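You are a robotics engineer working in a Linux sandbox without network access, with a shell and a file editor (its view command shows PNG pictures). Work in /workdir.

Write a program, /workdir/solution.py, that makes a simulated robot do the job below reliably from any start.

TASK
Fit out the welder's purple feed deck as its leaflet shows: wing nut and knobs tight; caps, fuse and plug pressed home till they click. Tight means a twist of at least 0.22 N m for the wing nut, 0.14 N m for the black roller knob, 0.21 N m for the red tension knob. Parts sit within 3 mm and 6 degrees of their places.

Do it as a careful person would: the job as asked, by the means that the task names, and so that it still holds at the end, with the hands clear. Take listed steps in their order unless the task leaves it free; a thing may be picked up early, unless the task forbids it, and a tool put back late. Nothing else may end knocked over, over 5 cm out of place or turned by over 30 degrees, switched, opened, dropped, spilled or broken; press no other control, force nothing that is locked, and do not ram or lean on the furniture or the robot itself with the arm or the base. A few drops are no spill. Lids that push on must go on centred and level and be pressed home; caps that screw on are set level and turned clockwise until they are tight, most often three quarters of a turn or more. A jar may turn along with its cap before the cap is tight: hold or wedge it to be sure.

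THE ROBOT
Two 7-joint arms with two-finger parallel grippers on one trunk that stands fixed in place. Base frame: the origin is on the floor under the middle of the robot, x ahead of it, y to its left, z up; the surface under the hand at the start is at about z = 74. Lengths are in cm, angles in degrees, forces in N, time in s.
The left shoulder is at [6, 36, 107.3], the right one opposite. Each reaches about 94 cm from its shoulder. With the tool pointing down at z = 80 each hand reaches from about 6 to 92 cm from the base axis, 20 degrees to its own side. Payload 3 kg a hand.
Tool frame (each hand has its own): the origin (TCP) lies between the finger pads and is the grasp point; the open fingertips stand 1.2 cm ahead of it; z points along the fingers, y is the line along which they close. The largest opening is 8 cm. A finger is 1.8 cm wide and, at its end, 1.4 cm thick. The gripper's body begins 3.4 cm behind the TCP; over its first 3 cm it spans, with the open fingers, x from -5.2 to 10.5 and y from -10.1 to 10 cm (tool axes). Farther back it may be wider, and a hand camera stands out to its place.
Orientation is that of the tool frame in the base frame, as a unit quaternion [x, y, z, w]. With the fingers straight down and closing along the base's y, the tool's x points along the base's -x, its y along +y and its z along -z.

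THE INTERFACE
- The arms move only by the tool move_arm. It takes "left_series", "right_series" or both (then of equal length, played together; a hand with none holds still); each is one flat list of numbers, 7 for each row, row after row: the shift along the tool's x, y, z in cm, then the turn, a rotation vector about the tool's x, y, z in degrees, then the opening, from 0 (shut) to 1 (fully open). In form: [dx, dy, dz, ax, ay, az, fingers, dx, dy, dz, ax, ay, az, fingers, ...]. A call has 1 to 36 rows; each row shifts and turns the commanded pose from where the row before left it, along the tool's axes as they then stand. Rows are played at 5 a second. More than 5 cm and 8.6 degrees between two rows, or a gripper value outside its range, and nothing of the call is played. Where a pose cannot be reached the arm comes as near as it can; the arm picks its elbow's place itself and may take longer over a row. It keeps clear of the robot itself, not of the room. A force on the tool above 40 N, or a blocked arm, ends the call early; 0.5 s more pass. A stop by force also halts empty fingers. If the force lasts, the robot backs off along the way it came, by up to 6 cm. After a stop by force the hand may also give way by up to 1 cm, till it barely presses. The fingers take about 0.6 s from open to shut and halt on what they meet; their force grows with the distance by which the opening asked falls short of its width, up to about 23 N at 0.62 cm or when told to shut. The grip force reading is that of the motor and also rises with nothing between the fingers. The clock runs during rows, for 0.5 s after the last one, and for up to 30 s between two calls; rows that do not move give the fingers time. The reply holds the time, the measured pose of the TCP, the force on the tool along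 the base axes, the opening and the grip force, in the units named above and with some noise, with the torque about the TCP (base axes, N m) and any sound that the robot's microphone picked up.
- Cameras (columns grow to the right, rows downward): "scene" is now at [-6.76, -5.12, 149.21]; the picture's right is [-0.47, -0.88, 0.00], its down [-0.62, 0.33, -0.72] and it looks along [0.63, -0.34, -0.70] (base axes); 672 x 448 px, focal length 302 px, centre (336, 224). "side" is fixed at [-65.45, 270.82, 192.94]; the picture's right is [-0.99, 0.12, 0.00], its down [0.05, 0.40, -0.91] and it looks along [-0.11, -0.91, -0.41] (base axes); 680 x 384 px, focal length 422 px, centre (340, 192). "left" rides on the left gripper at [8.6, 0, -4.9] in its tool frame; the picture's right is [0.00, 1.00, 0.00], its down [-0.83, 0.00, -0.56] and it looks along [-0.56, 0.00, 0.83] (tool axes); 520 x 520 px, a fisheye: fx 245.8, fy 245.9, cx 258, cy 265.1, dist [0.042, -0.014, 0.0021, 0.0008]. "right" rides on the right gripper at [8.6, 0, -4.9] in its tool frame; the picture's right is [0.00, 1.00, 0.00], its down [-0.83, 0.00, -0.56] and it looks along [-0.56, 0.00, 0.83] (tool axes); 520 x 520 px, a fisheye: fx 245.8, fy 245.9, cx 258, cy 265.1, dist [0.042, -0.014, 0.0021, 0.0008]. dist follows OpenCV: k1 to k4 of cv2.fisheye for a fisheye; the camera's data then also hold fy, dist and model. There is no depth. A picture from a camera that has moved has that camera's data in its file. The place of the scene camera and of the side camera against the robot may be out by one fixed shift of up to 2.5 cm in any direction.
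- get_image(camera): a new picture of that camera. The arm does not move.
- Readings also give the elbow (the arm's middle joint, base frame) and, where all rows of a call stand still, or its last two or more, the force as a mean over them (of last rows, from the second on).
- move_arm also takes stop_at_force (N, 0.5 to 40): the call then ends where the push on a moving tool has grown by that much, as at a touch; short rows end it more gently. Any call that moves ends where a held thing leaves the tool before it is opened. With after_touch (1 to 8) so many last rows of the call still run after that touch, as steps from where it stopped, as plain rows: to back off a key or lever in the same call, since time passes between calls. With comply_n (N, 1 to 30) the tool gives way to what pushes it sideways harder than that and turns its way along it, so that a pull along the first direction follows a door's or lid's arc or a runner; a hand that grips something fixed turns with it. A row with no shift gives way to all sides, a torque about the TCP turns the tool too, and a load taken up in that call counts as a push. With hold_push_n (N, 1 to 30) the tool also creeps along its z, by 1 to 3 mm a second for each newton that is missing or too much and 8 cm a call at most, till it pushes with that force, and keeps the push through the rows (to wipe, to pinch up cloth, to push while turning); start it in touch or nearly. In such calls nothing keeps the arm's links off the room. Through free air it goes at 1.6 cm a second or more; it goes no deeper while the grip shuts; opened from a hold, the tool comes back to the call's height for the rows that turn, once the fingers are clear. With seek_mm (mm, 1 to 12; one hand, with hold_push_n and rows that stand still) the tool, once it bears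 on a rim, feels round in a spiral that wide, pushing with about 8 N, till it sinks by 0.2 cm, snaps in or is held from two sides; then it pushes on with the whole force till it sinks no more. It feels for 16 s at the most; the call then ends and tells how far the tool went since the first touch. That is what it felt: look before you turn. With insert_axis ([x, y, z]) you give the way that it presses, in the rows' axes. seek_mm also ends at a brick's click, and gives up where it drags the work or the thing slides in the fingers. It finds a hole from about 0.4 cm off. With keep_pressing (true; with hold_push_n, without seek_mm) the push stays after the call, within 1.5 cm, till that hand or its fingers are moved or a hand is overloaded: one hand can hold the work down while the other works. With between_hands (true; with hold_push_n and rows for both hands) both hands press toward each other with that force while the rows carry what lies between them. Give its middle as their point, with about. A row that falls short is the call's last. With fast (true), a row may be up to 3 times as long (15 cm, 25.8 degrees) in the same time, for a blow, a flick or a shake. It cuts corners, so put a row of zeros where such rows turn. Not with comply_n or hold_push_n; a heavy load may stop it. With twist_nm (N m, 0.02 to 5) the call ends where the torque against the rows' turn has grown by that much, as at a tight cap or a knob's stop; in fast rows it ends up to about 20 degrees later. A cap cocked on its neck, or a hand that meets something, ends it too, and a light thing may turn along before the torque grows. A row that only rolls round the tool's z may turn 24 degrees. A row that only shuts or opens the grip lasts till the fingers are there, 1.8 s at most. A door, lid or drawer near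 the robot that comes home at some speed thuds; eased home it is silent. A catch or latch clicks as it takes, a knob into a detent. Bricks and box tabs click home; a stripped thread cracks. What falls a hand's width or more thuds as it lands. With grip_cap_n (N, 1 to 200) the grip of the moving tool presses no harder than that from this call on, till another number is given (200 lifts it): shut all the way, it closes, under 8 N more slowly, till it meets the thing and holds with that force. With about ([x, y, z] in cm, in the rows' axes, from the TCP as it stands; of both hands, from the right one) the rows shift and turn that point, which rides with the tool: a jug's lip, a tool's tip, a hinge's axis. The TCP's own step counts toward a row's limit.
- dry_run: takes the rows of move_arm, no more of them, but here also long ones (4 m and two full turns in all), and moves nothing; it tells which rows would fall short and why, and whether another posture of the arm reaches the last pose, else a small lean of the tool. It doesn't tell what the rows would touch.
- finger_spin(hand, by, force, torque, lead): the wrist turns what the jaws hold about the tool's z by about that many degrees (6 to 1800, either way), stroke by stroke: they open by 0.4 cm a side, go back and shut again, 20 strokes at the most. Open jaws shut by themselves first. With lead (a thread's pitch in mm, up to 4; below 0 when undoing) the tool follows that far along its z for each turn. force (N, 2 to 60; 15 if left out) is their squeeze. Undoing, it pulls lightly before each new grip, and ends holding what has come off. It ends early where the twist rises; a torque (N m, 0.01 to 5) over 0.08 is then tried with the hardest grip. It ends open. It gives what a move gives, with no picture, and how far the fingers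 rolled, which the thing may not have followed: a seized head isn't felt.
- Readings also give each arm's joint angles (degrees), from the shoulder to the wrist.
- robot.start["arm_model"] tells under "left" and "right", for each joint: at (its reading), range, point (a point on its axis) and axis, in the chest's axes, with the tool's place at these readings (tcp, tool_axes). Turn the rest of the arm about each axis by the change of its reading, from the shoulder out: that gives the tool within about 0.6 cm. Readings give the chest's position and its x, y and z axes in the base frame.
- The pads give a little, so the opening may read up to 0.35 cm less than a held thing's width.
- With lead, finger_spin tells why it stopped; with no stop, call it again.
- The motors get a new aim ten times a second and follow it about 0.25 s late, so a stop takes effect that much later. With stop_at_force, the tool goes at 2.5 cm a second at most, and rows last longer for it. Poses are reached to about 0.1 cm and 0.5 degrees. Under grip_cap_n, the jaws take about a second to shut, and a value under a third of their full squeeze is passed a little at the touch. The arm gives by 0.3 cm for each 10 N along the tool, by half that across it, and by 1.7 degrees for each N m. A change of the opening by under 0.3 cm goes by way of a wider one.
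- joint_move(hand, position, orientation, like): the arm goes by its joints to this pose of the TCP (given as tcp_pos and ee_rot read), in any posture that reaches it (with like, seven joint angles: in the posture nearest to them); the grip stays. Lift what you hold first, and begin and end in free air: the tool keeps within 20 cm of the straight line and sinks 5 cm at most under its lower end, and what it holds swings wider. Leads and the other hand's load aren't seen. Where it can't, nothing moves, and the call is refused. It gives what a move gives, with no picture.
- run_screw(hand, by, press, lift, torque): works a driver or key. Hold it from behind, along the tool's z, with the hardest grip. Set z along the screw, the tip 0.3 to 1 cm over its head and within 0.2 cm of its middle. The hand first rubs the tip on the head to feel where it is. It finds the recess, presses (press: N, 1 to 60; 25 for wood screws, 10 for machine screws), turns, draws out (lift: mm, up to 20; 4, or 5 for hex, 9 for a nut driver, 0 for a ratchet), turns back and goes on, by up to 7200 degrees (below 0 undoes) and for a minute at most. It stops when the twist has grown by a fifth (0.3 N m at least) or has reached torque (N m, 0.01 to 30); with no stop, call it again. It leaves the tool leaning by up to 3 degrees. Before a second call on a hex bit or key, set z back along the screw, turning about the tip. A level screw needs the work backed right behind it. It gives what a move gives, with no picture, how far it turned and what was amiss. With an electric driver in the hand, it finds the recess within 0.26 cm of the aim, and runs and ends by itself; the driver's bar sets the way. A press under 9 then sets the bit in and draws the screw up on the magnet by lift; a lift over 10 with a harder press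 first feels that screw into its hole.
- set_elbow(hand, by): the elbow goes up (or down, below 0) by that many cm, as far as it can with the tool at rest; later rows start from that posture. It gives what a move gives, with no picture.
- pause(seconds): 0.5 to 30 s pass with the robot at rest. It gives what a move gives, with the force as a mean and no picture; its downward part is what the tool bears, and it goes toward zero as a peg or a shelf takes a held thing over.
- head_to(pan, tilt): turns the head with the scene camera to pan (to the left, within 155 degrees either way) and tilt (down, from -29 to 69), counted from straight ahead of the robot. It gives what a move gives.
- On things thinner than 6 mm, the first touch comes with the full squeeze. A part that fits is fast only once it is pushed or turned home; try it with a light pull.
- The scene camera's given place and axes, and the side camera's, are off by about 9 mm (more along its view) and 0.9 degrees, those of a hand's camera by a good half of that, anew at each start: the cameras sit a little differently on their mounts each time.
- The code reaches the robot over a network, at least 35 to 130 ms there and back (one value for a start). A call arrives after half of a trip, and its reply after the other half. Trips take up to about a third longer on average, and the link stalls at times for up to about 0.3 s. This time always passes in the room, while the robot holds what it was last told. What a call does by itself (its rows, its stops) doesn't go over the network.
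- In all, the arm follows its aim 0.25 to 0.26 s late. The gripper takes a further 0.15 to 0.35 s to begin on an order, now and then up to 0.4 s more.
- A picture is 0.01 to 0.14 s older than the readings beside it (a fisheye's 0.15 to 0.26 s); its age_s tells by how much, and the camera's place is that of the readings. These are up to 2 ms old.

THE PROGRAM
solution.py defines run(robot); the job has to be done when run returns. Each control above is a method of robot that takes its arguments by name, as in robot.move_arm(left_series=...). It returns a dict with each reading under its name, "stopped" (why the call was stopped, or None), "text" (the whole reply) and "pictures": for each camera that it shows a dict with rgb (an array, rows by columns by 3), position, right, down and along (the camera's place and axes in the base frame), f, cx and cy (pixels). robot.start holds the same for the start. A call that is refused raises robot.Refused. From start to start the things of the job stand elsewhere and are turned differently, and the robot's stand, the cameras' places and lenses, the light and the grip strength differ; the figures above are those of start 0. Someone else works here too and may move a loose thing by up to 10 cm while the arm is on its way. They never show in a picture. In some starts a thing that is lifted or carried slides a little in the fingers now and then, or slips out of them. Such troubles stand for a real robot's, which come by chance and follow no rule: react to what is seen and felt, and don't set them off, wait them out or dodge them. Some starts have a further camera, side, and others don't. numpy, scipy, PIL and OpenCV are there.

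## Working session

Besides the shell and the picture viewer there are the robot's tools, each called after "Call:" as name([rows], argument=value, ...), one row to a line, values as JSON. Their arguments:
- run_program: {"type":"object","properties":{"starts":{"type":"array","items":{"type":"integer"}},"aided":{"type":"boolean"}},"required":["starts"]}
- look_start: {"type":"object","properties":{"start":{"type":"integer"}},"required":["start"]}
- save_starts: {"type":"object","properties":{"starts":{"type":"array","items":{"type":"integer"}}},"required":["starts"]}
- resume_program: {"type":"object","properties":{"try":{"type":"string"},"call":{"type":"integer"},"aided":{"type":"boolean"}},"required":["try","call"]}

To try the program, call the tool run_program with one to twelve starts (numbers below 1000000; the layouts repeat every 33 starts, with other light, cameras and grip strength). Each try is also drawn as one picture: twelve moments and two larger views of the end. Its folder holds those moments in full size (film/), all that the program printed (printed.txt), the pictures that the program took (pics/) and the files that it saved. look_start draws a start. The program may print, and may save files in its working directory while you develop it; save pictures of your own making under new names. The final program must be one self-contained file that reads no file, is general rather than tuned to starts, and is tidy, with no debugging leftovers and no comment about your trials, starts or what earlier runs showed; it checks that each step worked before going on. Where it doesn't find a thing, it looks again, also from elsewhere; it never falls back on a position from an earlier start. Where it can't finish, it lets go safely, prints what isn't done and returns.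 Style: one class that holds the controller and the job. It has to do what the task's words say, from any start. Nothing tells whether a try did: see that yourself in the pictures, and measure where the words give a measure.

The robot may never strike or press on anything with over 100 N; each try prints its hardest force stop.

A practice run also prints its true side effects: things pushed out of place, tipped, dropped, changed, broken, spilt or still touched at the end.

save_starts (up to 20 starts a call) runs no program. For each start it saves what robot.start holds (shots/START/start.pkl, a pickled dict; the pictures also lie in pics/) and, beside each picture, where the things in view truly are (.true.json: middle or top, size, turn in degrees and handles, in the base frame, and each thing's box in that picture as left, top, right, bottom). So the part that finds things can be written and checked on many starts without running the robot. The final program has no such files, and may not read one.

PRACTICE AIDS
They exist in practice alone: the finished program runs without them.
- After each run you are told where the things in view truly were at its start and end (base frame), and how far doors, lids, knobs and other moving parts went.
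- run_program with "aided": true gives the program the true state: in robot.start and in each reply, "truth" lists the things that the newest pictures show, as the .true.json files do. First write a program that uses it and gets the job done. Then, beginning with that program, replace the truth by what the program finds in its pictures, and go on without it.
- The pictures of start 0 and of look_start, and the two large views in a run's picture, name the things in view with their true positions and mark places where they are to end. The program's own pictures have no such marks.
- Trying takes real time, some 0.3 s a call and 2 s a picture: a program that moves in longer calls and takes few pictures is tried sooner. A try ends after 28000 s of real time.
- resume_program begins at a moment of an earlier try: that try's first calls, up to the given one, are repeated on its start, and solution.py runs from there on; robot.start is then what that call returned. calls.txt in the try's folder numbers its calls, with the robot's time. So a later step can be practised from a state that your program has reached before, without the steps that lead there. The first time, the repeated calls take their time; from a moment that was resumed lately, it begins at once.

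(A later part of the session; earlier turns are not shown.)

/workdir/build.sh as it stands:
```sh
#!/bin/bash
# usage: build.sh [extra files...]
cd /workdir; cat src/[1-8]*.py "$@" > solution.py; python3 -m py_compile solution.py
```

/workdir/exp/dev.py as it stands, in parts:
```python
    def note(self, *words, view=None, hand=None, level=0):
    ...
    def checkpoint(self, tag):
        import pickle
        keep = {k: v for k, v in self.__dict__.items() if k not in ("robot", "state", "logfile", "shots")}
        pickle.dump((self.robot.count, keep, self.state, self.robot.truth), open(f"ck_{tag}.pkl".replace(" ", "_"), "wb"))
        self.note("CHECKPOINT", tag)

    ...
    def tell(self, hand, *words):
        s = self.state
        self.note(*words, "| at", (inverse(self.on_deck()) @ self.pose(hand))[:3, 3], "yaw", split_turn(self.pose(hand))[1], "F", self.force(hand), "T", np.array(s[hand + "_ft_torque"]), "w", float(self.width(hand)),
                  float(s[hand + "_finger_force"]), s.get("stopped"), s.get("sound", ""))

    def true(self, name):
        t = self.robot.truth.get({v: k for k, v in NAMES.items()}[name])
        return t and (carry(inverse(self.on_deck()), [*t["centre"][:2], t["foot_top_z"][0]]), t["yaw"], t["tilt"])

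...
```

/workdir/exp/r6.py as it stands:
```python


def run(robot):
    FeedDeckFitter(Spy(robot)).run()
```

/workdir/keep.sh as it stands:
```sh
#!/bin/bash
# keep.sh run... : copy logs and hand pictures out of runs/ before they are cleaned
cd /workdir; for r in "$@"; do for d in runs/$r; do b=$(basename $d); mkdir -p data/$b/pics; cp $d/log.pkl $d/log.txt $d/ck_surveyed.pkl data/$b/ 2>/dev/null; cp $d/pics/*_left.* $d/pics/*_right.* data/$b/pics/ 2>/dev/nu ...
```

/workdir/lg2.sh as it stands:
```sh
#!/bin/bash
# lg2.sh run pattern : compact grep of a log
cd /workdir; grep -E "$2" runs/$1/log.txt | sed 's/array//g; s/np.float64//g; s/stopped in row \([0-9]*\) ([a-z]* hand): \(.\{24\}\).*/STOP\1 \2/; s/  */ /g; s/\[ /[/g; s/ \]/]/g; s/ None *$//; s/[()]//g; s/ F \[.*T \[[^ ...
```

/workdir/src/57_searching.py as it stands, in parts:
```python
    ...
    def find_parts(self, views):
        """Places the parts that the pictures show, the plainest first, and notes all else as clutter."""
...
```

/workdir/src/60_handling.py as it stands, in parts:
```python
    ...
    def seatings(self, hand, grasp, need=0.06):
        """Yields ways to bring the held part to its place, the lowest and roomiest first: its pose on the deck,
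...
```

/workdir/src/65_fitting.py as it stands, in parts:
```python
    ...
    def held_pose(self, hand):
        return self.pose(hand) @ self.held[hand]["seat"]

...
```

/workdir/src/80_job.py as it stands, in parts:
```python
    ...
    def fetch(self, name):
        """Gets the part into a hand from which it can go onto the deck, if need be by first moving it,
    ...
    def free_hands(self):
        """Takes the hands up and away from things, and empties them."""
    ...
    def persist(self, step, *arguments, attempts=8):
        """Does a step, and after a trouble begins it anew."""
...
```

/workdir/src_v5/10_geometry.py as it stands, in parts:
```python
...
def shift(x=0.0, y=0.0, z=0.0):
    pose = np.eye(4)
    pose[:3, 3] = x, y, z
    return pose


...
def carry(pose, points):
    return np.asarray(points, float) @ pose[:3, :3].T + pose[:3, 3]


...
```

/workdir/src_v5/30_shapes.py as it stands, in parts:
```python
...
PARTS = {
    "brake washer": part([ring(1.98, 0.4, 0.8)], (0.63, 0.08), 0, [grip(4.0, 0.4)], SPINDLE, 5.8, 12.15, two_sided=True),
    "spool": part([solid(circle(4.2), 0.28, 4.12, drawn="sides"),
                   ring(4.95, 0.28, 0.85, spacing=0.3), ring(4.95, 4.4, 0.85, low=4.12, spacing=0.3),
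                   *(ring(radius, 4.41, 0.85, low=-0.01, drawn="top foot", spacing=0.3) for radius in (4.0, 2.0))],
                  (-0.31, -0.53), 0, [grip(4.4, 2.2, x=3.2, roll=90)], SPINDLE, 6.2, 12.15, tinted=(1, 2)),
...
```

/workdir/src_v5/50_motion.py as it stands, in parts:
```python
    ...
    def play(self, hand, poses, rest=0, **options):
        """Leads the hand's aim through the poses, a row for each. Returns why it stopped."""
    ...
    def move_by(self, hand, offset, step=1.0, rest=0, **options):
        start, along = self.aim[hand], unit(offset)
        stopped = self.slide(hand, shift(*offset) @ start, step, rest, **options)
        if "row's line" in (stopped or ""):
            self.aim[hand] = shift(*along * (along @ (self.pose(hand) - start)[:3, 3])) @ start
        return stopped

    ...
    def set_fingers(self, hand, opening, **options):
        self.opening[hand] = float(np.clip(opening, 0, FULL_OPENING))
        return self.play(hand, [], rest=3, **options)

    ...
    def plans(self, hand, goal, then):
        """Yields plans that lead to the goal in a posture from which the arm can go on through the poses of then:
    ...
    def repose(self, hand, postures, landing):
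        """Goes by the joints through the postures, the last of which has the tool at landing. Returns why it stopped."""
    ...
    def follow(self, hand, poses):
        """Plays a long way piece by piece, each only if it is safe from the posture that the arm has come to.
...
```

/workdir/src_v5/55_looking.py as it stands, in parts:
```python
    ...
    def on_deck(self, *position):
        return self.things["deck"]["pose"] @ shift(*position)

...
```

```bash
cd /workdir && W=200 ./lg2.sh 043_start28 'SEARCH|TIP|SPY|TAKE|TROUBLE|DONE|DRAG|refit'; cat mont.py | head -20; ls runs/043_start28/pics | grep png | tr '\n' ' '
```

```text
[153] 256.4 SEARCH spool [-23.22 8.03 1.03] 19 0.88 0, [0.01, -0.01, -0.02], 180 [-23.62, -1.44, 0.03], 11.0, 180
[153] 256.4 TIP UP right [-40.03 44.83 0.] 42.05
[159] 273.9 refit spool [-23.63 -1.43 0.05] moved 0.01 yaw 71.91 share 0.80 miss [0. , 0. , -0.02], 180
[163] 279.4 SPY [-23.62, -1.44, 0.03], 11.0, 180 | at [-20.12 1.78 3.29] yaw 42.06 w 5.01 0.10
[166] 287.4 SPY [-30.22, -6.13, -1.47], -48.0, 90 | at [-28.85 -6.09 9.9] yaw 41.88 w 5.01 0.10
[175] 299.8 SEARCH spool [-23.62 -1.47 1.03] 19 0.82 90, [-0.05, -0. , -0.02], 90 [-30.22, -6.13, -1.47], -48.0, 90
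[175] 299.8 TAKE spool left lean 10 yaw -48.20 opening 5.60 turns False
[182] 325.2 refit spool [-28.54 -4.65 4.95] moved 0.01 yaw 119.20 share 0.73 miss [-0.04, -0.02, -0.02], 90
[219] 376.9 DONE spool 0.04 0.84 [-0. , 0.03, 0.03], 180
import sys,cv2,numpy as np,os
def mont(fs,out,cols=3,rot=True,scale=1.0,crop=None):
    ims=[]
    for f in fs:
        im=cv2.imread(f)
        if crop: im=im[crop[1]:crop[3],crop[0]:crop[2]]
        if rot: im=im[::-1,::-1].copy()
        if scale!=1: im=cv2.resize(im,None,fx=scale,fy=scale,interpolation=cv2.INTER_CUBIC if scale>1 else cv2.INTER_AREA)
        im=np.ascontiguousarray(im)
        cv2.putText(im,os.path.basename(f)[:-4],(4,14),0,.5,(0,255,255),1); ims.append(im)
    while len(ims)%cols: ims.append(ims[0]*0)
    cv2.imwrite(out,np.vstack([np.hstack(ims[i:i+cols]) for i in range(0,len(ims),cols)]))
177_right.png 180_right.png 187_right.png 192_right.png 195_right.png 199_right.png 205_right.png 213_left.png 222_left.png 228_left.png 253_left.png 
```

Call:
resume_program(try="042_start7", call=143, aided=true)

```text
start 7: the program ran to its end; ended at 351 s after 65 calls; force stops 0; side effects: none; picture: runs/044_start7/film.png
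truly, at the start (base frame, cm): brake washer middle [52.8, 8.1, 75.5], turned -89.0 degrees; blue wire spool middle [59.3, 4.5, 79.5], turned -90.0 degrees; spool washer middle [53.3, 2.2, 75.5], turned -90.0 degrees; spool collar middle [75.2, -28.4, 74.7], turned 46.0 degrees; drive roller middle [42.5, -17.5, 74.6], turned 156.0 degrees; inlet guide middle [75.6, -45.6, 75.6], turned -86.0 degrees; outlet guide middle [83.0, -56.7, 75.6], turned -113.0 degrees; pressure arm middle [38.9, -26.7, 75.3], turned 3.0 degrees; idler bearing middle [73.5, -35.9, 74.4], turned -45.0 degrees; wing nut middle [78.5, 4.5, 75.2], turned 54.0 degrees; black roller knob middle [41.0, -43.2, 74.9], turned -140.0 degrees; yellow bearing cap middle [65.0, -58.1, 74.6], turned 12.0 degrees; green pivot cap middle [47.0, -53.4, 74.6], turned -77.0 degrees; red tension knob middle [54.1, -44.9, 75.3], turned -102.0 degrees; orange fuse middle [46.4, -38.3, 75.3], turned 123.0 degrees; polarity plug middle [78.3, -51.1, 75.8], turned -177.0 degrees
truly, at the end (base frame, cm): brake washer middle [60.2, -12.8, 80.0], turned 172.0 degrees; blue wire spool middle [60.2, -12.7, 82.4], turned 169.0 degrees; spool washer middle [53.2, 1.8, 75.5], turned -90.0 degrees; spool collar middle [75.2, -28.4, 74.7], turned 46.0 degrees; drive roller middle [42.5, -17.5, 74.6], turned 156.0 degrees; inlet guide middle [75.6, -45.6, 75.6], turned -86.0 degrees; outlet guide middle [83.0, -56.7, 75.6], turned -113.0 degrees; pressure arm middle [38.9, -26.7, 75.3], turned 3.0 degrees; idler bearing middle [73.5, -35.9, 74.4], turned -45.0 degrees; wing nut middle [78.5, 4.5, 75.2], turned 54.0 degrees; black roller knob middle [41.0, -43.2, 74.9], turned -140.0 degrees; yellow bearing cap middle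 [65.0, -58.1, 74.6], turned 12.0 degrees; green pivot cap middle [47.0, -53.4, 74.6], turned -77.0 degrees; red tension knob middle [54.1, -44.9, 75.3], turned -102.0 degrees; orange fuse middle [46.4, -38.3, 75.3], turned 123.0 degrees; polarity plug middle [78.3, -51.1, 75.8], turned -177.0 degrees
/workdir/runs/042_start7/ck_flat.pkl 0.04000000000000113
```

Call:
resume_program(try="042_start0", call=149, aided=true)

```text
start 0: the program ran to its end; ended at 411 s after 94 calls; force stops 0; side effects: none; picture: runs/045_start0/film.png
truly, at the start (base frame, cm): brake washer middle [58.2, -1.5, 75.5], turned -90.0 degrees; blue wire spool middle [64.3, -5.5, 79.5], turned -90.0 degrees; spool washer middle [58.2, -9.0, 75.5], turned -90.0 degrees; spool collar middle [77.0, -16.7, 74.7], turned -9.0 degrees; drive roller middle [41.4, -62.4, 74.6], turned 101.0 degrees; inlet guide middle [48.0, -25.6, 75.6], turned 41.0 degrees; outlet guide middle [48.2, -55.0, 75.6], turned -150.0 degrees; pressure arm middle [68.2, -55.5, 75.3], turned -91.0 degrees; idler bearing middle [77.5, -47.8, 74.4], turned -38.0 degrees; wing nut middle [70.9, -8.1, 75.2], turned 57.0 degrees; black roller knob middle [50.9, -49.0, 74.9], turned -81.0 degrees; yellow bearing cap middle [63.1, -49.9, 74.6], turned -176.0 degrees; green pivot cap middle [74.6, -54.5, 74.6], turned -170.0 degrees; red tension knob middle [52.9, -62.6, 75.3], turned -44.0 degrees; orange fuse middle [77.8, -65.2, 75.3], turned -35.0 degrees; polarity plug middle [91.5, -54.1, 75.8], turned 25.0 degrees
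truly, at the end (base frame, cm): brake washer middle [65.2, -22.8, 80.0], turned 90.0 degrees; blue wire spool middle [65.2, -22.8, 82.4], turned 45.0 degrees; spool washer middle [58.2, -9.0, 75.5], turned -90.0 degrees; spool collar middle [77.0, -16.7, 74.7], turned -9.0 degrees; drive roller middle [41.4, -62.4, 74.6], turned 101.0 degrees; inlet guide middle [48.0, -25.6, 75.6], turned 41.0 degrees; outlet guide middle [48.2, -55.0, 75.6], turned -150.0 degrees; pressure arm middle [68.2, -55.5, 75.3], turned -91.0 degrees; wing nut middle [70.9, -8.1, 75.2], turned 57.0 degrees; black roller knob middle [50.9, -49.0, 74.9], turned -81.0 degrees; green pivot cap middle [74.6, -54.5, 74.6], turned -170.0 degrees; red tension knob middle [52.9, -62.6, 75.3], turned -44.0 degrees; orange fuse middle [77.8, -65.2, 75.3], turned -35.0 degrees; polarity plug middle [91.5, -54.1, 75.8], turned 25.0 degrees; feed deck middle [64.7, -31.0, 80.6], turned -90.0 degrees; stop pin middle [62.9, 10.6, 76.9], turned -90.0 degrees
/workdir/runs/042_start0/ck_flat.pkl 0.03999999999999204
```

```bash
cd /workdir && for r in 044_start7 045_start0; do W=150 ./lg2.sh $r 'SEARCH|TIP|TAKE|TROUBLE|DONE|DRAG'; done; cat > exp/flat.py <<'EOF'

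    def spy(self, hand, name):
        if name == "spool":
            self.tell(hand, "SPY", self.true(name))

    def run(self):
        self.find_parts(self.persist(self.survey, attempts=3)); self.checkpoint("surveyed")
        self.persist(self.fit, "brake washer")
        rng = np.random.default_rng(int(abs(self.on_deck()[0, 3]) * 1000))
        try:
            hand = self.fetch("spool"); s = next(self.seatings(hand, self.held[hand]))
            goal = shift(z=PARTS["spool"]["travel"] + 3) @ s["tool"]
            first, postures, second = next(self.plans(hand, goal, []))
            share = rng.uniform(0.15, 1); n = int(share * (len(first) + len(second)))
            self.follow(hand, first[:n])
            if n > len(first): self.repose(hand, postures, second[0]); self.follow(hand, second[1:n - len(first)])
            self.last_seen["spool"] = carry(self.held_pose(hand), PARTS["spool"]["middle"]); self.held[hand] = None
            self.set_fingers(hand, 8); self.play(hand, [], rest=5)
            if abs(self.aim[hand][2, 2]) < 0.5:
                self.move_by(hand, -2 * self.aim[hand][:3, 2], stop_at_force=10); self.move_by(hand, -4 * self.aim[hand][:3, 2], stop_at_force=10)
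            self.play(hand, [], rest=5)
            self.tell(hand, "TESTDROP spool", share, len(first), len(second))
        except Trouble as t: self.note("NATURAL", t)
        self.checkpoint("flat")
        try:
            self.free_hands(); self.persist(self.fit, "spool", attempts=5); self.persist(self.fit, "spool washer", attempts=3); print("OK")
        except Failure as failure: self.note("FAILURE", failure, self.true("spool")); print("FAILED", failure)
EOF
./build.sh exp/flat.py exp/dev.py exp/r6.py
```

```text
[151] 252.4 SEARCH spool [-1.4 15.02 1.01] 19 0.79 34, [0.1 , 0.01, 0.02], 34 [-1.38, 16.58, 0.41], 3.0, 34
[151] 252.4 TIP UP right [11.75 22.77 -0.] -67.44
[170] 285.7 SEARCH spool [-1.45 16.58 1.01] 19 0.87 90, [0.06, 0.03, 0.03], 90 [-2.99, 23.08, -0.49], 4.0, 90
[170] 285.7 TAKE spool right lean 0 yaw 3.45 opening 5.61 turns False
[208] 350.7 DONE spool 0.02 0.85 [0.03, 0.08, 0.01], 0
[158] 271.1 SEARCH spool [-14.48 23.53 1.] 19 0.90 0, [-0.04, 0.02, -0.06], 180 [-14.53, 14.68, 0.], 0.0, 180
[158] 271.1 TIP UP right [40.31 -1.99 0.] -92.98
[180] 312.0 SEARCH spool [-14.48 14.63 1.] 19 0.89 0, [-0.06, -0.03, -0.03], 180 [-14.53, 17.38, 0.], -5.0, 180
[180] 312.0 TIP UP right [-29.43 40.57 0.] 36.20
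[197] 343.7 SEARCH spool [-14.5 17.44 1.] 19 0.84 90, [-0.07, 0.06, 0.03], 90 [-20.93, 12.48, -2.], -54.0, 90
[197] 343.7 TAKE spool right lean 0 yaw -53.78 opening 5.60 turns False
[243] 411.1 DONE spool 0.03 0.83 [-0.03, -0.01, 0.], 180
```

Call:
run_program(starts=[1,2,5,9,14,17,20,23,26,31], aided=true)

```text
start 1: the program ran to its end; ended at 483 s after 255 calls; force stops 0; side effects: none; picture: runs/046_start1/film.png
truly, at the start (base frame, cm): brake washer middle [58.2, 13.5, 75.5], turned -90.0 degrees; blue wire spool middle [64.3, 9.5, 79.5], turned -90.0 degrees; spool washer middle [58.2, 6.0, 75.5], turned -90.0 degrees; spool collar middle [50.6, -5.9, 74.7], turned -174.0 degrees; drive roller middle [47.5, -43.2, 74.6], turned -128.0 degrees; inlet guide middle [79.1, -35.4, 75.6], turned -81.0 degrees; outlet guide middle [61.8, -40.6, 75.6], turned -32.0 degrees; pressure arm middle [71.4, -39.7, 75.3], turned -90.0 degrees; idler bearing middle [64.3, -46.7, 74.4], turned -35.0 degrees; wing nut middle [42.8, 5.9, 75.2], turned 95.0 degrees; black roller knob middle [91.5, -38.5, 74.9], turned -127.0 degrees; yellow bearing cap middle [78.0, -28.3, 74.6], turned 47.0 degrees; green pivot cap middle [47.2, -24.1, 74.6], turned -40.0 degrees; red tension knob middle [54.3, -44.0, 75.3], turned 14.0 degrees; orange fuse middle [65.6, -51.3, 75.3], turned 4.0 degrees; polarity plug middle [77.2, -48.4, 75.8], turned 117.0 degrees
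truly, at the end (base frame, cm): brake washer middle [65.2, -7.7, 80.0], turned 72.0 degrees; blue wire spool middle [65.2, -7.7, 82.4], turned 164.0 degrees; spool washer middle [65.2, -7.7, 84.8], turned -117.0 degrees; spool collar middle [50.6, -5.9, 74.7], turned -174.0 degrees; drive roller middle [47.5, -43.2, 74.6], turned -128.0 degrees; inlet guide middle [79.1, -35.4, 75.6], turned -81.0 degrees; outlet guide middle [61.8, -40.6, 75.6], turned -32.0 degrees; pressure arm middle [71.4, -39.7, 75.3], turned -90.0 degrees; wing nut middle [42.8, 5.9, 75.2], turned 95.0 degrees; black roller knob middle [91.5, -38.5, 74.9], turned -127.0 degrees; yellow bearing cap middle [78.0, -28.3, 74.6], turned 47.0 degrees; green pivot cap middle [47.2, -24.1, 74.6], turned -40.0 degrees; red tension knob middle [54.3, -44.0, 75.3], turned 14.0 degrees; orange fuse middle [65.6, -51.3, 75.3], turned 4.0 degrees; polarity plug middle [77.2, -48.4, 75.8], turned 117.0 degrees; feed deck middle [64.7, -16.0, 80.6], turned -90.0 degrees
OK

start 2: the program ran to its end; ended at 548 s after 303 calls; force stops 0; side effects: none; picture: runs/046_start2/film.png
truly, at the start (base frame, cm): brake washer middle [68.2, 8.5, 75.5], turned -90.0 degrees; blue wire spool middle [74.3, 4.5, 79.5], turned -90.0 degrees; spool washer middle [67.9, 2.3, 75.5], turned -86.0 degrees; spool collar middle [89.2, -14.0, 74.7], turned 138.0 degrees; drive roller middle [88.8, -40.0, 74.6], turned 89.0 degrees; inlet guide middle [76.2, -38.2, 75.6], turned 178.0 degrees; outlet guide middle [72.7, -50.9, 75.6], turned 34.0 degrees; pressure arm middle [62.0, -51.0, 75.3], turned 109.0 degrees; idler bearing middle [84.6, -44.5, 74.4], turned 176.0 degrees; wing nut middle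 [53.2, -19.0, 75.2], turned -101.0 degrees; black roller knob middle [89.9, -29.1, 74.9], turned -57.0 degrees; yellow bearing cap middle [53.7, -27.2, 74.6], turned -174.0 degrees; green pivot cap middle [69.5, -44.5, 74.6], turned 120.0 degrees; red tension knob middle [78.1, -42.3, 75.3], turned -115.0 degrees; orange fuse middle [82.9, -48.9, 75.3], turned -79.0 degrees; polarity plug middle [61.4, -18.5, 75.8], turned -121.0 degrees
truly, at the end (base frame, cm): blue wire spool middle [75.2, -12.8, 82.4], turned 2.0 degrees; spool washer middle [75.2, -12.8, 84.8], turned 29.0 degrees; drive roller middle [88.8, -40.0, 74.6], turned 89.0 degrees; inlet guide middle [76.2, -38.2, 75.6], turned 178.0 degrees; outlet guide middle [72.7, -50.9, 75.6], turned 34.0 degrees; pressure arm middle [62.0, -51.0, 75.3], turned 109.0 degrees; idler bearing middle [84.6, -44.5, 74.4], turned 176.0 degrees; wing nut middle [53.2, -19.0, 75.2], turned -101.0 degrees; black roller knob middle [89.9, -29.1, 74.9], turned -57.0 degrees; green pivot cap middle [69.5, -44.5, 74.6], turned 120.0 degrees; red tension knob middle [78.1, -42.3, 75.3], turned -115.0 degrees; orange fuse middle [82.9, -48.9, 75.3], turned -79.0 degrees; polarity plug middle [61.4, -18.5, 75.8], turned -121.0 degrees; feed deck middle [74.7, -21.0, 80.6], turned -90.0 degrees; feeder leaflet middle [105.8, -22.7, 87.3], turned -94.0 degrees; stop pin middle [72.9, 20.6, 76.9], turned -90.0 degrees
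Trying again: the spool washer is not where it was.
OK

start 5: the program ran to its end; ended at 404 s after 221 calls; force stops 0; side effects: none; picture: runs/046_start5/film.png
truly, at the start (base frame, cm): brake washer middle [53.2, 8.5, 75.5], turned -90.0 degrees; blue wire spool middle [59.3, 4.5, 79.5], turned -90.0 degrees; spool washer middle [52.6, 0.6, 75.5], turned -88.0 degrees; spool collar middle [68.3, -1.7, 74.7], turned -123.0 degrees; drive roller middle [43.4, -16.1, 74.6], turned -126.0 degrees; inlet guide middle [32.6, -33.5, 75.6], turned -88.0 degrees; outlet guide middle [68.9, -55.3, 75.6], turned -64.0 degrees; pressure arm middle [65.3, -42.2, 75.3], turned -19.0 degrees; idler bearing middle [76.5, -47.3, 74.4], turned -135.0 degrees; wing nut middle [39.9, 8.6, 75.2], turned -148.0 degrees; black roller knob middle [38.9, -49.5, 74.9], turned 118.0 degrees; yellow bearing cap middle [45.2, -34.5, 74.6], turned -142.0 degrees; green pivot cap middle [40.0, -42.6, 74.6], turned 32.0 degrees; red tension knob middle [73.9, -34.1, 75.3], turned -177.0 degrees; orange fuse middle [87.0, -40.2, 75.3], turned 99.0 degrees; polarity plug middle [50.7, -48.2, 75.8], turned 58.0 degrees
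truly, at the end (base frame, cm): brake washer middle [60.2, -12.7, 80.0], turned 90.0 degrees; blue wire spool middle [60.2, -12.7, 82.4], turned -126.0 degrees; spool washer middle [60.2, -12.8, 84.8], turned -151.0 degrees; spool collar middle [80.5, 13.9, 74.7], turned -160.0 degrees; drive roller middle [43.4, -16.1, 74.6], turned -126.0 degrees; inlet guide middle [32.6, -33.5, 75.6], turned -88.0 degrees; outlet guide middle [68.9, -55.3, 75.6], turned -64.0 degrees; pressure arm middle [65.3, -42.2, 75.3], turned -19.0 degrees; idler bearing middle [76.5, -47.3, 74.4], turned -135.0 degrees; wing nut middle [39.9, 8.6, 75.2], turned -148.0 degrees; black roller knob middle [38.9, -49.5, 74.9], turned 118.0 degrees; yellow bearing cap middle [45.2, -34.5, 74.6], turned -142.0 degrees; green pivot cap middle [40.0, -42.6, 74.6], turned 32.0 degrees; red tension knob middle [73.9, -34.1, 75.3], turned -177.0 degrees; orange fuse middle [87.0, -40.2, 75.3], turned 99.0 degrees; polarity plug middle [50.7, -48.2, 75.8], turned 58.0 degrees
OK

start 9: the program ran to its end; ended at 622 s after 310 calls; force stops 0; side effects: none; picture: runs/046_start9/film.png
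truly, at the start (base frame, cm): brake washer middle [53.2, 8.5, 75.5], turned -90.0 degrees; blue wire spool middle [59.3, 4.5, 79.5], turned -90.0 degrees; spool washer middle [53.2, 1.7, 75.5], turned -88.0 degrees; spool collar middle [46.8, -15.7, 74.7], turned -38.0 degrees; drive roller middle [39.9, -29.0, 74.6], turned 162.0 degrees; inlet guide middle [71.8, -10.2, 75.6], turned 73.0 degrees; outlet guide middle [86.9, -41.4, 75.6], turned -69.0 degrees; pressure arm middle [70.3, -48.5, 75.3], turned -101.0 degrees; idler bearing middle [41.9, -16.0, 74.4], turned -177.0 degrees; wing nut middle [73.3, 3.3, 75.2], turned -118.0 degrees; black roller knob middle [68.8, -38.9, 74.9], turned 69.0 degrees; yellow bearing cap middle [71.4, -23.8, 74.6], turned 125.0 degrees; green pivot cap middle [94.3, -40.7, 74.6], turned 109.0 degrees; red tension knob middle [72.6, -16.5, 75.3], turned -36.0 degrees; orange fuse middle [44.7, -31.3, 75.3], turned -70.0 degrees; polarity plug middle [76.2, -28.0, 75.8], turned -81.0 degrees
truly, at the end (base frame, cm): blue wire spool middle [60.2, -12.7, 82.4], turned -114.0 degrees; spool washer middle [60.2, -12.7, 84.8], turned -13.0 degrees; spool collar middle [46.8, -15.7, 74.7], turned -38.0 degrees; drive roller middle [39.9, -29.0, 74.6], turned 162.0 degrees; inlet guide middle [71.8, -10.2, 75.6], turned 73.0 degrees; outlet guide middle [86.9, -41.4, 75.6], turned -69.0 degrees; pressure arm middle [70.3, -48.5, 75.3], turned -101.0 degrees; idler bearing middle [41.9, -16.0, 74.4], turned -177.0 degrees; wing nut middle [73.3, 3.3, 75.2], turned -118.0 degrees; black roller knob middle [68.8, -38.9, 74.9], turned 69.0 degrees; yellow bearing cap middle [71.4, -23.8, 74.6], turned 125.0 degrees; green pivot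 cap middle [94.3, -40.7, 74.6], turned 109.0 degrees; orange fuse middle [44.7, -31.3, 75.3], turned -70.0 degrees; polarity plug middle [76.2, -28.0, 75.8], turned -81.0 degrees; feed deck middle [59.7, -21.0, 80.6], turned -90.0 degrees; feeder leaflet middle [90.1, -7.2, 87.3], turned -91.0 degrees
OK

start 14: the program ran to its end; ended at 2420 s after 1010 calls; force stops 0; side effects: none; picture: runs/046_start14/film.png
truly, at the start (base frame, cm): brake washer middle [53.2, 8.5, 75.5], turned -90.0 degrees; blue wire spool middle [59.3, 4.5, 79.5], turned -90.0 degrees; spool washer middle [52.8, 0.7, 75.5], turned -91.0 degrees; spool collar middle [75.1, 3.0, 74.7], turned -179.0 degrees; drive roller middle [73.8, -49.4, 74.6], turned 128.0 degrees; inlet guide middle [73.3, -55.3, 75.6], turned -126.0 degrees; outlet guide middle [61.7, -54.0, 75.6], turned -26.0 degrees; pressure arm middle [71.1, -41.1, 75.3], turned 177.0 degrees; idler bearing middle [79.7, -50.0, 74.4], turned 166.0 degrees; wing nut middle [72.3, 11.8, 75.2], turned -138.0 degrees; black roller knob middle [46.9, -21.1, 74.9], turned 170.0 degrees; yellow bearing cap middle [70.8, -23.0, 74.6], turned 78.0 degrees; green pivot cap middle [35.4, -32.4, 74.6], turned -140.0 degrees; red tension knob middle [51.9, -42.8, 75.3], turned -70.0 degrees; orange fuse middle [60.5, -49.6, 75.3], turned -55.0 degrees; polarity plug middle [59.7, -44.3, 75.8], turned 21.0 degrees
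truly, at the end (base frame, cm): brake washer middle [60.2, -12.8, 80.0], turned -4.0 degrees; blue wire spool middle [64.2, 12.0, 76.9], turned 84.0 degrees; spool washer middle [52.8, 0.7, 75.5], turned -91.0 degrees; spool collar middle [84.1, 6.2, 74.7], turned -174.0 degrees; drive roller middle [73.8, -49.4, 74.6], turned 128.0 degrees; pressure arm middle [71.1, -41.1, 75.3], turned 177.0 degrees; wing nut middle [72.3, 11.8, 75.2], turned -138.0 degrees; black roller knob middle [46.9, -21.1, 74.9], turned 170.0 degrees; yellow bearing cap middle [70.8, -23.0, 74.6], turned 78.0 degrees; red tension knob middle [51.9, -42.8, 75.3], turned -70.0 degrees; polarity plug middle [59.7, -44.3, 75.8], turned 21.0 degrees; corner gusset middle [67.3, 21.8, 75.6], turned -90.0 degrees; stop pin middle [57.9, 20.6, 76.9], turned -90.0 degrees; clamp washer middle [63.4, 22.8, 75.4], turned -90.0 degrees; clamp bar middle [74.2, 24.3, 74.6], turned 0.0 degrees; stop pin middle [52.7, 20.6, 76.9], turned -90.0 degrees
Trying again: the spool cannot be brought upright.
Trying again: the spool cannot be brought upright.
Trying again: the spool cannot be brought upright.
Trying again: the spool cannot be brought upright.
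Trying again: the spool cannot be brought upright.
FAILED the troubles do not end

start 17: the program ran to its end; ended at 452 s after 210 calls; force stops 0; side effects: none; picture: runs/046_start17/film.png
truly, at the start (base frame, cm): brake washer middle [58.2, 13.5, 75.5], turned -90.0 degrees; blue wire spool middle [64.3, 9.5, 79.5], turned -90.0 degrees; spool washer middle [58.2, 6.0, 75.5], turned -90.0 degrees; spool collar middle [82.5, -15.7, 74.7], turned 51.0 degrees; drive roller middle [78.1, -27.1, 74.6], turned 82.0 degrees; inlet guide middle [49.2, -17.5, 75.6], turned 153.0 degrees; outlet guide middle [48.1, -28.8, 75.6], turned -152.0 degrees; pressure arm middle [43.0, -24.0, 75.3], turned 0.0 degrees; idler bearing middle [48.5, -45.7, 74.4], turned -111.0 degrees; wing nut middle [51.8, -1.1, 75.2], turned 116.0 degrees; black roller knob middle [77.1, -41.1, 74.9], turned 32.0 degrees; yellow bearing cap middle [84.4, -41.5, 74.6], turned -154.0 degrees; green pivot cap middle [69.8, -51.5, 74.6], turned 40.0 degrees; red tension knob middle [83.2, -45.9, 75.3], turned 19.0 degrees; orange fuse middle [68.1, -45.9, 75.3], turned 64.0 degrees; polarity plug middle [70.6, -36.5, 75.8], turned -29.0 degrees
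truly, at the end (base frame, cm): brake washer middle [65.2, -7.8, 80.0], turned 85.0 degrees; blue wire spool middle [78.6, 24.8, 77.4], turned 22.0 degrees; spool washer middle [58.2, 6.0, 75.5], turned -90.0 degrees; spool collar middle [82.5, -15.7, 74.7], turned 51.0 degrees; drive roller middle [78.1, -27.1, 74.6], turned 82.0 degrees; inlet guide middle [49.2, -17.5, 75.6], turned 153.0 degrees; outlet guide middle [48.1, -28.8, 75.6], turned -152.0 degrees; pressure arm middle [43.0, -24.0, 75.3], turned 0.0 degrees; idler bearing middle [48.5, -45.7, 74.4], turned -111.0 degrees; wing nut middle [51.8, -1.1, 75.2], turned 116.0 degrees; black roller knob middle [77.1, -41.1, 74.9], turned 32.0 degrees; green pivot cap middle [69.8, -51.5, 74.6], turned 40.0 degrees; red tension knob middle [83.2, -45.9, 75.3], turned 19.0 degrees; orange fuse middle [68.1, -45.9, 75.3], turned 64.0 degrees; polarity plug middle [70.6, -36.5, 75.8], turned -29.0 degrees; corner gusset middle [72.1, 26.9, 75.6], turned -94.0 degrees
Trying again: no hand gets round the spool.
Trying again: no hand gets round the spool.
Trying again: no hand gets round the spool.
Trying again: no hand gets round the spool.
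Trying again: no hand gets round the spool.
FAILED the troubles do not end

start 20: the program ran to its end; ended at 414 s after 224 calls; force stops 0; side effects: none; picture: runs/046_start20/film.png
truly, at the start (base frame, cm): brake washer middle [58.0, 8.6, 75.5], turned -87.0 degrees; blue wire spool middle [64.3, 4.5, 79.5], turned -90.0 degrees; spool washer middle [58.5, 0.8, 75.5], turned -93.0 degrees; spool collar middle [49.4, -28.7, 74.7], turned 94.0 degrees; drive roller middle [52.7, -48.4, 74.6], turned -33.0 degrees; inlet guide middle [79.4, -36.7, 75.6], turned -87.0 degrees; outlet guide middle [58.4, -44.1, 75.6], turned -109.0 degrees; pressure arm middle [90.0, -42.4, 75.3], turned 97.0 degrees; idler bearing middle [78.4, -19.1, 74.4], turned -68.0 degrees; wing nut middle [50.0, -7.7, 75.2], turned -36.0 degrees; black roller knob middle [63.7, -46.4, 74.9], turned -155.0 degrees; yellow bearing cap middle [81.5, -23.3, 74.6], turned 158.0 degrees; green pivot cap middle [83.5, -37.8, 74.6], turned 118.0 degrees; red tension knob middle [81.4, -9.5, 75.3], turned -113.0 degrees; orange fuse middle [72.3, -44.0, 75.3], turned 174.0 degrees; polarity plug middle [87.0, -52.5, 75.8], turned -37.0 degrees
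truly, at the end (base frame, cm): blue wire spool middle [65.2, -12.7, 82.4], turned -34.0 degrees; spool washer middle [65.2, -12.8, 84.8], turned -138.0 degrees; spool collar middle [49.4, -28.7, 74.7], turned 94.0 degrees; drive roller middle [52.7, -48.4, 74.6], turned -33.0 degrees; inlet guide middle [79.4, -36.7, 75.6], turned -87.0 degrees; outlet guide middle [58.4, -44.1, 75.6], turned -109.0 degrees; pressure arm middle [90.0, -42.4, 75.3], turned 97.0 degrees; idler bearing middle [78.4, -19.1, 74.4], turned -68.0 degrees; wing nut middle [50.0, -7.7, 75.2], turned -36.0 degrees; black roller knob middle [63.7, -46.4, 74.9], turned -155.0 degrees; yellow bearing cap middle [81.5, -23.3, 74.6], turned 158.0 degrees; green pivot cap middle [83.5, -37.8, 74.6], turned 118.0 degrees; red tension knob middle [81.4, -9.5, 75.3], turned -113.0 degrees; orange fuse middle [72.3, -44.0, 75.3], turned 174.0 degrees; polarity plug middle [87.0, -52.5, 75.8], turned -37.0 degrees; feed deck middle [64.7, -21.0, 80.6], turned -90.0 degrees
OK

start 23: the program ran to its end; ended at 650 s after 431 calls; force stops 0; side effects: none; picture: runs/046_start23/film.png
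truly, at the start (base frame, cm): brake washer middle [53.2, 3.5, 75.5], turned -90.0 degrees; blue wire spool middle [59.3, -0.5, 79.5], turned -90.0 degrees; spool washer middle [53.2, -4.0, 75.5], turned -90.0 degrees; spool collar middle [68.7, -1.7, 74.7], turned 124.0 degrees; drive roller middle [50.3, -45.7, 74.6], turned -96.0 degrees; inlet guide middle [64.5, -54.0, 75.6], turned -122.0 degrees; outlet guide middle [60.0, -50.9, 75.6], turned -109.0 degrees; pressure arm middle [82.5, -54.2, 75.3], turned 111.0 degrees; idler bearing middle [62.1, -61.5, 74.4], turned 149.0 degrees; wing nut middle [69.5, 5.3, 75.2], turned 15.0 degrees; black roller knob middle [69.6, -57.2, 74.9], turned -169.0 degrees; yellow bearing cap middle [39.4, -27.5, 74.6], turned 13.0 degrees; green pivot cap middle [73.9, -37.8, 74.6], turned -162.0 degrees; red tension knob middle [66.3, -47.3, 75.3], turned 67.0 degrees; orange fuse middle [72.4, -42.2, 75.3], turned -52.0 degrees; polarity plug middle [74.4, -46.1, 75.8], turned -24.0 degrees
truly, at the end (base frame, cm): blue wire spool middle [60.2, -17.8, 82.4], turned 138.0 degrees; spool washer middle [60.2, -17.8, 84.8], turned -64.0 degrees; spool collar middle [68.7, -1.7, 74.7], turned 124.0 degrees; drive roller middle [50.3, -45.7, 74.6], turned -96.0 degrees; pressure arm middle [82.5, -54.2, 75.3], turned 111.0 degrees; wing nut middle [69.5, 5.3, 75.2], turned 15.0 degrees; yellow bearing cap middle [39.4, -27.5, 74.6], turned 13.0 degrees; green pivot cap middle [73.9, -37.8, 74.6], turned -162.0 degrees; orange fuse middle [72.4, -42.2, 75.3], turned -52.0 degrees; polarity plug middle [74.4, -46.1, 75.8], turned -24.0 degrees; feed deck middle [59.7, -26.0, 80.6], turned -90.0 degrees; feeder leaflet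 middle [89.2, -23.8, 87.3], turned -87.0 degrees; stop pin middle [57.9, 15.6, 76.9], turned -90.0 degrees; stop pin middle [52.7, 15.6, 76.9], turned -90.0 degrees; corner gusset middle [67.3, 16.8, 75.6], turned -90.0 degrees; clamp washer middle [63.4, 17.8, 75.4], turned -90.0 degrees
Trying again: the spool does not go onto its place.
Trying again: the spool washer is not where it was.
OK

start 26: the program ran to its end; ended at 2187 s after 963 calls; force stops 1, the hardest at 40 N; side effects: fj gusset1 was pushed out of place; wf spool is still touched; picture: runs/046_start26/film.png
truly, at the start (base frame, cm): brake washer middle [52.8, 8.2, 75.5], turned -87.0 degrees; blue wire spool middle [59.3, 4.5, 79.5], turned -90.0 degrees; spool washer middle [53.2, 1.0, 75.5], turned -90.0 degrees; spool collar middle [75.0, 2.2, 74.7], turned -65.0 degrees; drive roller middle [38.5, -20.2, 74.6], turned -9.0 degrees; inlet guide middle [61.2, -55.0, 75.6], turned 65.0 degrees; outlet guide middle [72.1, -38.0, 75.6], turned -6.0 degrees; pressure arm middle [56.6, -43.3, 75.3], turned -51.0 degrees; idler bearing middle [46.7, -22.8, 74.4], turned -137.0 degrees; wing nut middle [74.5, -16.9, 75.2], turned -175.0 degrees; black roller knob middle [88.7, -45.9, 74.9], turned -170.0 degrees; yellow bearing cap middle [93.7, -44.1, 74.6], turned 163.0 degrees; green pivot cap middle [77.1, -45.8, 74.6], turned -85.0 degrees; red tension knob middle [36.2, -32.3, 75.3], turned -69.0 degrees; orange fuse middle [68.5, -51.1, 75.3], turned 49.0 degrees; polarity plug middle [45.3, -35.1, 75.8], turned -88.0 degrees
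truly, at the end (base frame, cm): brake washer middle [60.2, -12.8, 80.0], turned 4.0 degrees; blue wire spool middle [72.9, 9.4, 76.2], turned 38.0 degrees; spool washer middle [53.2, 1.0, 75.5], turned -90.0 degrees; spool collar middle [75.0, 2.2, 74.7], turned -65.0 degrees; drive roller middle [38.5, -20.2, 74.6], turned -9.0 degrees; outlet guide middle [72.1, -38.0, 75.6], turned -6.0 degrees; pressure arm middle [56.6, -43.3, 75.3], turned -51.0 degrees; idler bearing middle [46.7, -22.8, 74.4], turned -137.0 degrees; wing nut middle [74.5, -16.9, 75.2], turned -175.0 degrees; green pivot cap middle [77.1, -45.8, 74.6], turned -85.0 degrees; red tension knob middle [36.2, -32.3, 75.3], turned -69.0 degrees; orange fuse middle [68.5, -51.1, 75.3], turned 49.0 degrees; polarity plug middle [45.3, -35.1, 75.8], turned -88.0 degrees; corner gusset middle [66.7, 21.3, 75.6], turned -44.0 degrees; clamp bar middle [75.0, 24.4, 74.6], turned 6.0 degrees; clamp bar middle [79.7, 24.3, 74.6], turned 0.0 degrees
Trying again: the spool cannot be brought upright.
Trying again: the spool cannot be brought upright.
Trying again: the spool cannot be brought upright.
Trying again: the spool cannot be brought upright.
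Trying again: the right arm was stopped on its way (stopped in row 18 (right hand): the force on the tool passed its limit at 40 N (the readings are from after the stop); the commanded pose is now the measured one).
FAILED the troubles do not end

start 31: the program ran to its end; ended at 568 s after 270 calls; force stops 0; side effects: wf spool is still touched; picture: runs/046_start31/film.png
truly, at the start (base frame, cm): brake washer middle [58.2, 8.5, 75.5], turned -90.0 degrees; blue wire spool middle [64.3, 4.5, 79.5], turned -90.0 degrees; spool washer middle [58.2, 1.0, 75.5], turned -90.0 degrees; spool collar middle [50.9, -22.4, 74.7], turned 66.0 degrees; drive roller middle [72.0, -40.9, 74.6], turned -157.0 degrees; inlet guide middle [42.6, -25.1, 75.6], turned -161.0 degrees; outlet guide middle [81.0, -48.3, 75.6], turned 176.0 degrees; pressure arm middle [58.8, -46.7, 75.3], turned 145.0 degrees; idler bearing middle [48.9, -58.3, 74.4], turned 12.0 degrees; wing nut middle [44.6, -14.7, 75.2], turned -91.0 degrees; black roller knob middle [78.1, -40.9, 74.9], turned 124.0 degrees; yellow bearing cap middle [50.7, -17.9, 74.6], turned -88.0 degrees; green pivot cap middle [77.6, -52.8, 74.6], turned 173.0 degrees; red tension knob middle [48.4, -49.9, 75.3], turned 121.0 degrees; orange fuse middle [66.5, -56.1, 75.3], turned -40.0 degrees; polarity plug middle [43.2, -42.4, 75.8], turned -39.0 degrees
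truly, at the end (base frame, cm): brake washer middle [65.2, -12.8, 80.0], turned 90.0 degrees; blue wire spool middle [80.1, -3.6, 81.9], turned 45.0 degrees; spool washer middle [58.2, 1.0, 75.5], turned -90.0 degrees; spool collar middle [50.9, -22.4, 74.7], turned 66.0 degrees; inlet guide middle [42.6, -25.1, 75.6], turned -161.0 degrees; outlet guide middle [81.0, -48.3, 75.6], turned 176.0 degrees; pressure arm middle [58.8, -46.7, 75.3], turned 145.0 degrees; wing nut middle [44.6, -14.7, 75.2], turned -91.0 degrees; black roller knob middle [78.1, -40.9, 74.9], turned 124.0 degrees; polarity plug middle [43.2, -42.4, 75.8], turned -39.0 degrees; feeder leaflet middle [94.3, -10.5, 87.3], turned -84.0 degrees; feed deck middle [64.7, -21.0, 80.6], turned -90.0 degrees; corner gusset middle [72.3, 21.8, 75.6], turned -90.0 degrees; clamp bar middle [79.2, 24.3, 74.6], turned 0.0 degrees; clamp washer middle [68.4, 22.8, 75.4], turned -90.0 degrees; stop pin middle [62.9, 20.6, 76.9], turned -90.0 degrees
Trying again: the right hand finds no way to the place of the spool.
Trying again: the right hand finds no way to the place of the spool.
Trying again: the right hand finds no way to the place of the spool.
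Trying again: the right hand finds no way to the place of the spool.
Trying again: the right hand finds no way to the place of the spool.
FAILED the troubles do not end
```

```bash
cd /workdir; ./keep.sh '046*' >/dev/null 2>&1; for s in 1 2 5 9 20 23; do echo == $s; sed -n '/TESTDROP\|NATURAL/,$p' runs/046_start$s/log.txt > /tmp/l.txt; grep -E 'TESTDROP|NATURAL|TIP|TAKE|TROUBLE|DRAG|SEARCH spool' /tmp/l.txt | sed 's/array//g; s/  */ /g; s/[()]//g; s/ | at.*//' | cut -c1-130 | head -12; done
```

```text
== 1
[133] 258.0 TESTDROP spool 0.99 33 1
[154] 301.4 SEARCH spool [ 0. 10. 5.] 19 0.95 19, [ 0.02, -0.01, 0.03], 161 [-0.88, 1.48, 3.5 ], 16.0, 161
[154] 301.4 TIP UP right [28.25 30.57 -0. ] -47.11
[170] 337.2 SEARCH spool [-0.89 1.5 5. ] 19 0.00 False [-5.48, 5.88, 2.3 ], 43.0, 90
[189] 375.2 SEARCH spool [ 0. 10. 5.] 19 0.82 90, [ 0.01, -0. , -0.02], 90 [-5.48, 5.88, 2.3 ], 43.0, 90
[189] 375.2 TAKE spool right lean 0 yaw 43.37 opening 5.61 turns False
[230] 442.3 TAKE spool washer right lean 0 yaw 60.00 opening 4.80 turns False
== 2
[118] 226.1 TESTDROP spool 0.27 4 29
[126] 240.1 SEARCH spool [-0.03 23.09 1.61] 19 0.00 False [-23.78, 25.5 , 0.01], -143.0, 0
[133] 249.0 SEARCH spool [ 0. 28. 1.61] 19 0.00 False [-23.78, 25.5 , 0.01], -143.0, 0
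[150] 277.8 SEARCH spool [ 0. 10. 5.] 19 0.00 False [-23.78, 25.5 , 0.01], -143.0, 0
[162] 305.4 SEARCH spool [18. 28. 1.01] 19 0.00 False [-23.78, 25.5 , 0.01], -143.0, 0
[172] 329.2 SEARCH spool [18. 10. 1.01] 19 0.00 False [-23.78, 25.5 , 0.01], -143.0, 0
[179] 340.4 SEARCH spool [-22. 28. 1.01] 19 0.85 0, [ 0. , -0.04, -0.04], 0 [-23.78, 25.5 , 0.01], -143.0, 0
[179] 340.4 TIP UP right [51.18 30.93 -0. ] -59.23
[199] 386.0 SEARCH spool [-23.75 25.53 1.01] 19 0.75 90, [-0.01, -0.04, -0.04], 90 [-28.88, 31.2 , 0.01], -125.0, 90
[199] 386.0 TAKE spool left lean 0 yaw -124.92 opening 5.61 turns False
[248] 460.6 TAKE spool washer right lean 0 yaw -60.01 opening 4.80 turns False
[253] 473.3 TROUBLE the spool washer is not where it was
== 5
[125] 233.2 TESTDROP spool 0.61 32 1
[131] 240.3 SEARCH spool [ 0.3 13.27 5. ] 19 0.84 0, [-0.08, 0.07, -0.05], 0 [ 8.02, 24.6 , 0.01], -1.0, 0
[131] 240.3 TIP UP right [-10.31 -48.94 0. ] 167.84
[148] 283.9 SEARCH spool [ 8.08 24.57 1.01] 19 0.89 90, [-0.06, 0.05, -0.03], 90 [15.13, 20.91, -1.79], 77.0, 90
[148] 283.9 TAKE spool right lean 0 yaw 76.99 opening 5.60 turns False
[191] 359.6 TAKE spool washer right lean 0 yaw 74.96 opening 4.80 turns False
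== 9
[116] 218.3 TESTDROP spool 0.42 33 1
[122] 226.7 SEARCH spool [-0.2 17.81 1. ] 19 0.86 0, [ 0.05, 0.01, -0.03], 0 [-2.79, 30.56, 1.3 ], 123.0, 0
[122] 226.7 TIP UP right [16.04 36.68 -0. ] -24.06
[138] 265.1 SEARCH spool [-2.84 30.59 1.6 ] 19 0.85 12, [ 0.07, -0. , -0. ], 12 [-4.09, 33.76, -0.4 ], 114.0, 12
[138] 265.1 DRAG spool right 0.00 [-2.9 -0.78 0. ] True [18.64 20.98 -0. ] 18.21
[163] 326.8 SEARCH spool [-6.97 32.93 1.6 ] 19 0.87 13, [-0.02, 0.01, 0.03], 13 [-6.89, 33.76, -0.1 ], 99.0, 13
[163] 326.8 DRAG spool right 0.00 [3. 0. 0.] True [-15.11 -11.72 0. ] -91.59
[188] 389.3 SEARCH spool [-3.78 33.72 1. ] 19 0.88 11, [-0. , 0.03, -0.06], 11 [-4.69, 34.36, -0.4 ], 106.0, 11
[188] 389.3 DRAG spool right 0.00 [-9. 0. 0.] True [15.44 23.44 -0. ] 86.79
[213] 452.5 SEARCH spool [-13.91 34.41 1. ] 19 0.87 3, [-0. , 0.04, -0.04], 4 [-12.79, 34.37, -0.1 ], 108.0, 4
[213] 452.5 TIP UP right [39.58 41.37 -0. ] -41.64
[232] 500.0 SEARCH spool [-12.77 34.33 1. ] 19 0.84 90, [ 0.04, -0.05, 0.02], 90 [-17.88, 39.57, -1.5 ], 31.0, 90
== 20
[125] 244.8 TESTDROP spool 0.53 32 1
[133] 257.2 SEARCH spool [ 0.01 15.28 1. ] 19 0.26 82, [-1.01, -0.81, -1.28], 90 [17.73, 26.87, -2. ], -174.0, 90
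[149] 290.7 SEARCH spool [18.75 27.68 6.18] 13 0.82 90, [-0. , 0.02, -0.04], 90 [17.73, 26.87, -2. ], -174.0, 90
[149] 290.7 TAKE spool left lean -10 yaw -174.49 opening 5.60 turns False
[195] 371.5 TAKE spool washer right lean 0 yaw 59.99 opening 4.80 turns False
== 23
[119] 229.4 TESTDROP spool 0.61 33 1
[126] 240.3 SEARCH spool [ 0.02 13.66 5. ] 19 0.83 104, [-0.01, 0.01, 0.01], 76 [-4.67, 19.43, -1.42], 64.0, 76
[126] 240.3 TAKE spool right lean 0 yaw 80.53 opening 6.09 turns True
[312] 448.3 TROUBLE the spool does not go onto its place
[327] 473.9 SEARCH spool [-4.69 19.07 1.58] 19 0.77 99, [-0.06, 0.05, -0.04], 81 [-4.87, 19.43, -1.42], 72.0, 81
[327] 473.9 TAKE spool right lean 0 yaw 80.23 opening 5.90 turns True
[371] 551.6 TAKE spool washer right lean 0 yaw -59.93 opening 4.80 turns False
[377] 568.2 TROUBLE the spool washer is not where it was
[386] 582.7 SEARCH spool washer [-6.66 21.83 2.28] 19 0.62 0, [-0.04, 0.07, 0.51], 19 [-4.97, 21.73, 0.38], -79.0, 19
[397] 596.8 SEARCH spool washer [-4.96 21.66 0.77] 13 0.73 19, [ 0.07, 0.07, -0.01], 19 [-4.97, 21.73, 0.38], -79.0, 19
[397] 596.8 TAKE spool washer right lean 10 yaw 0.13 opening 4.20 turns False
```

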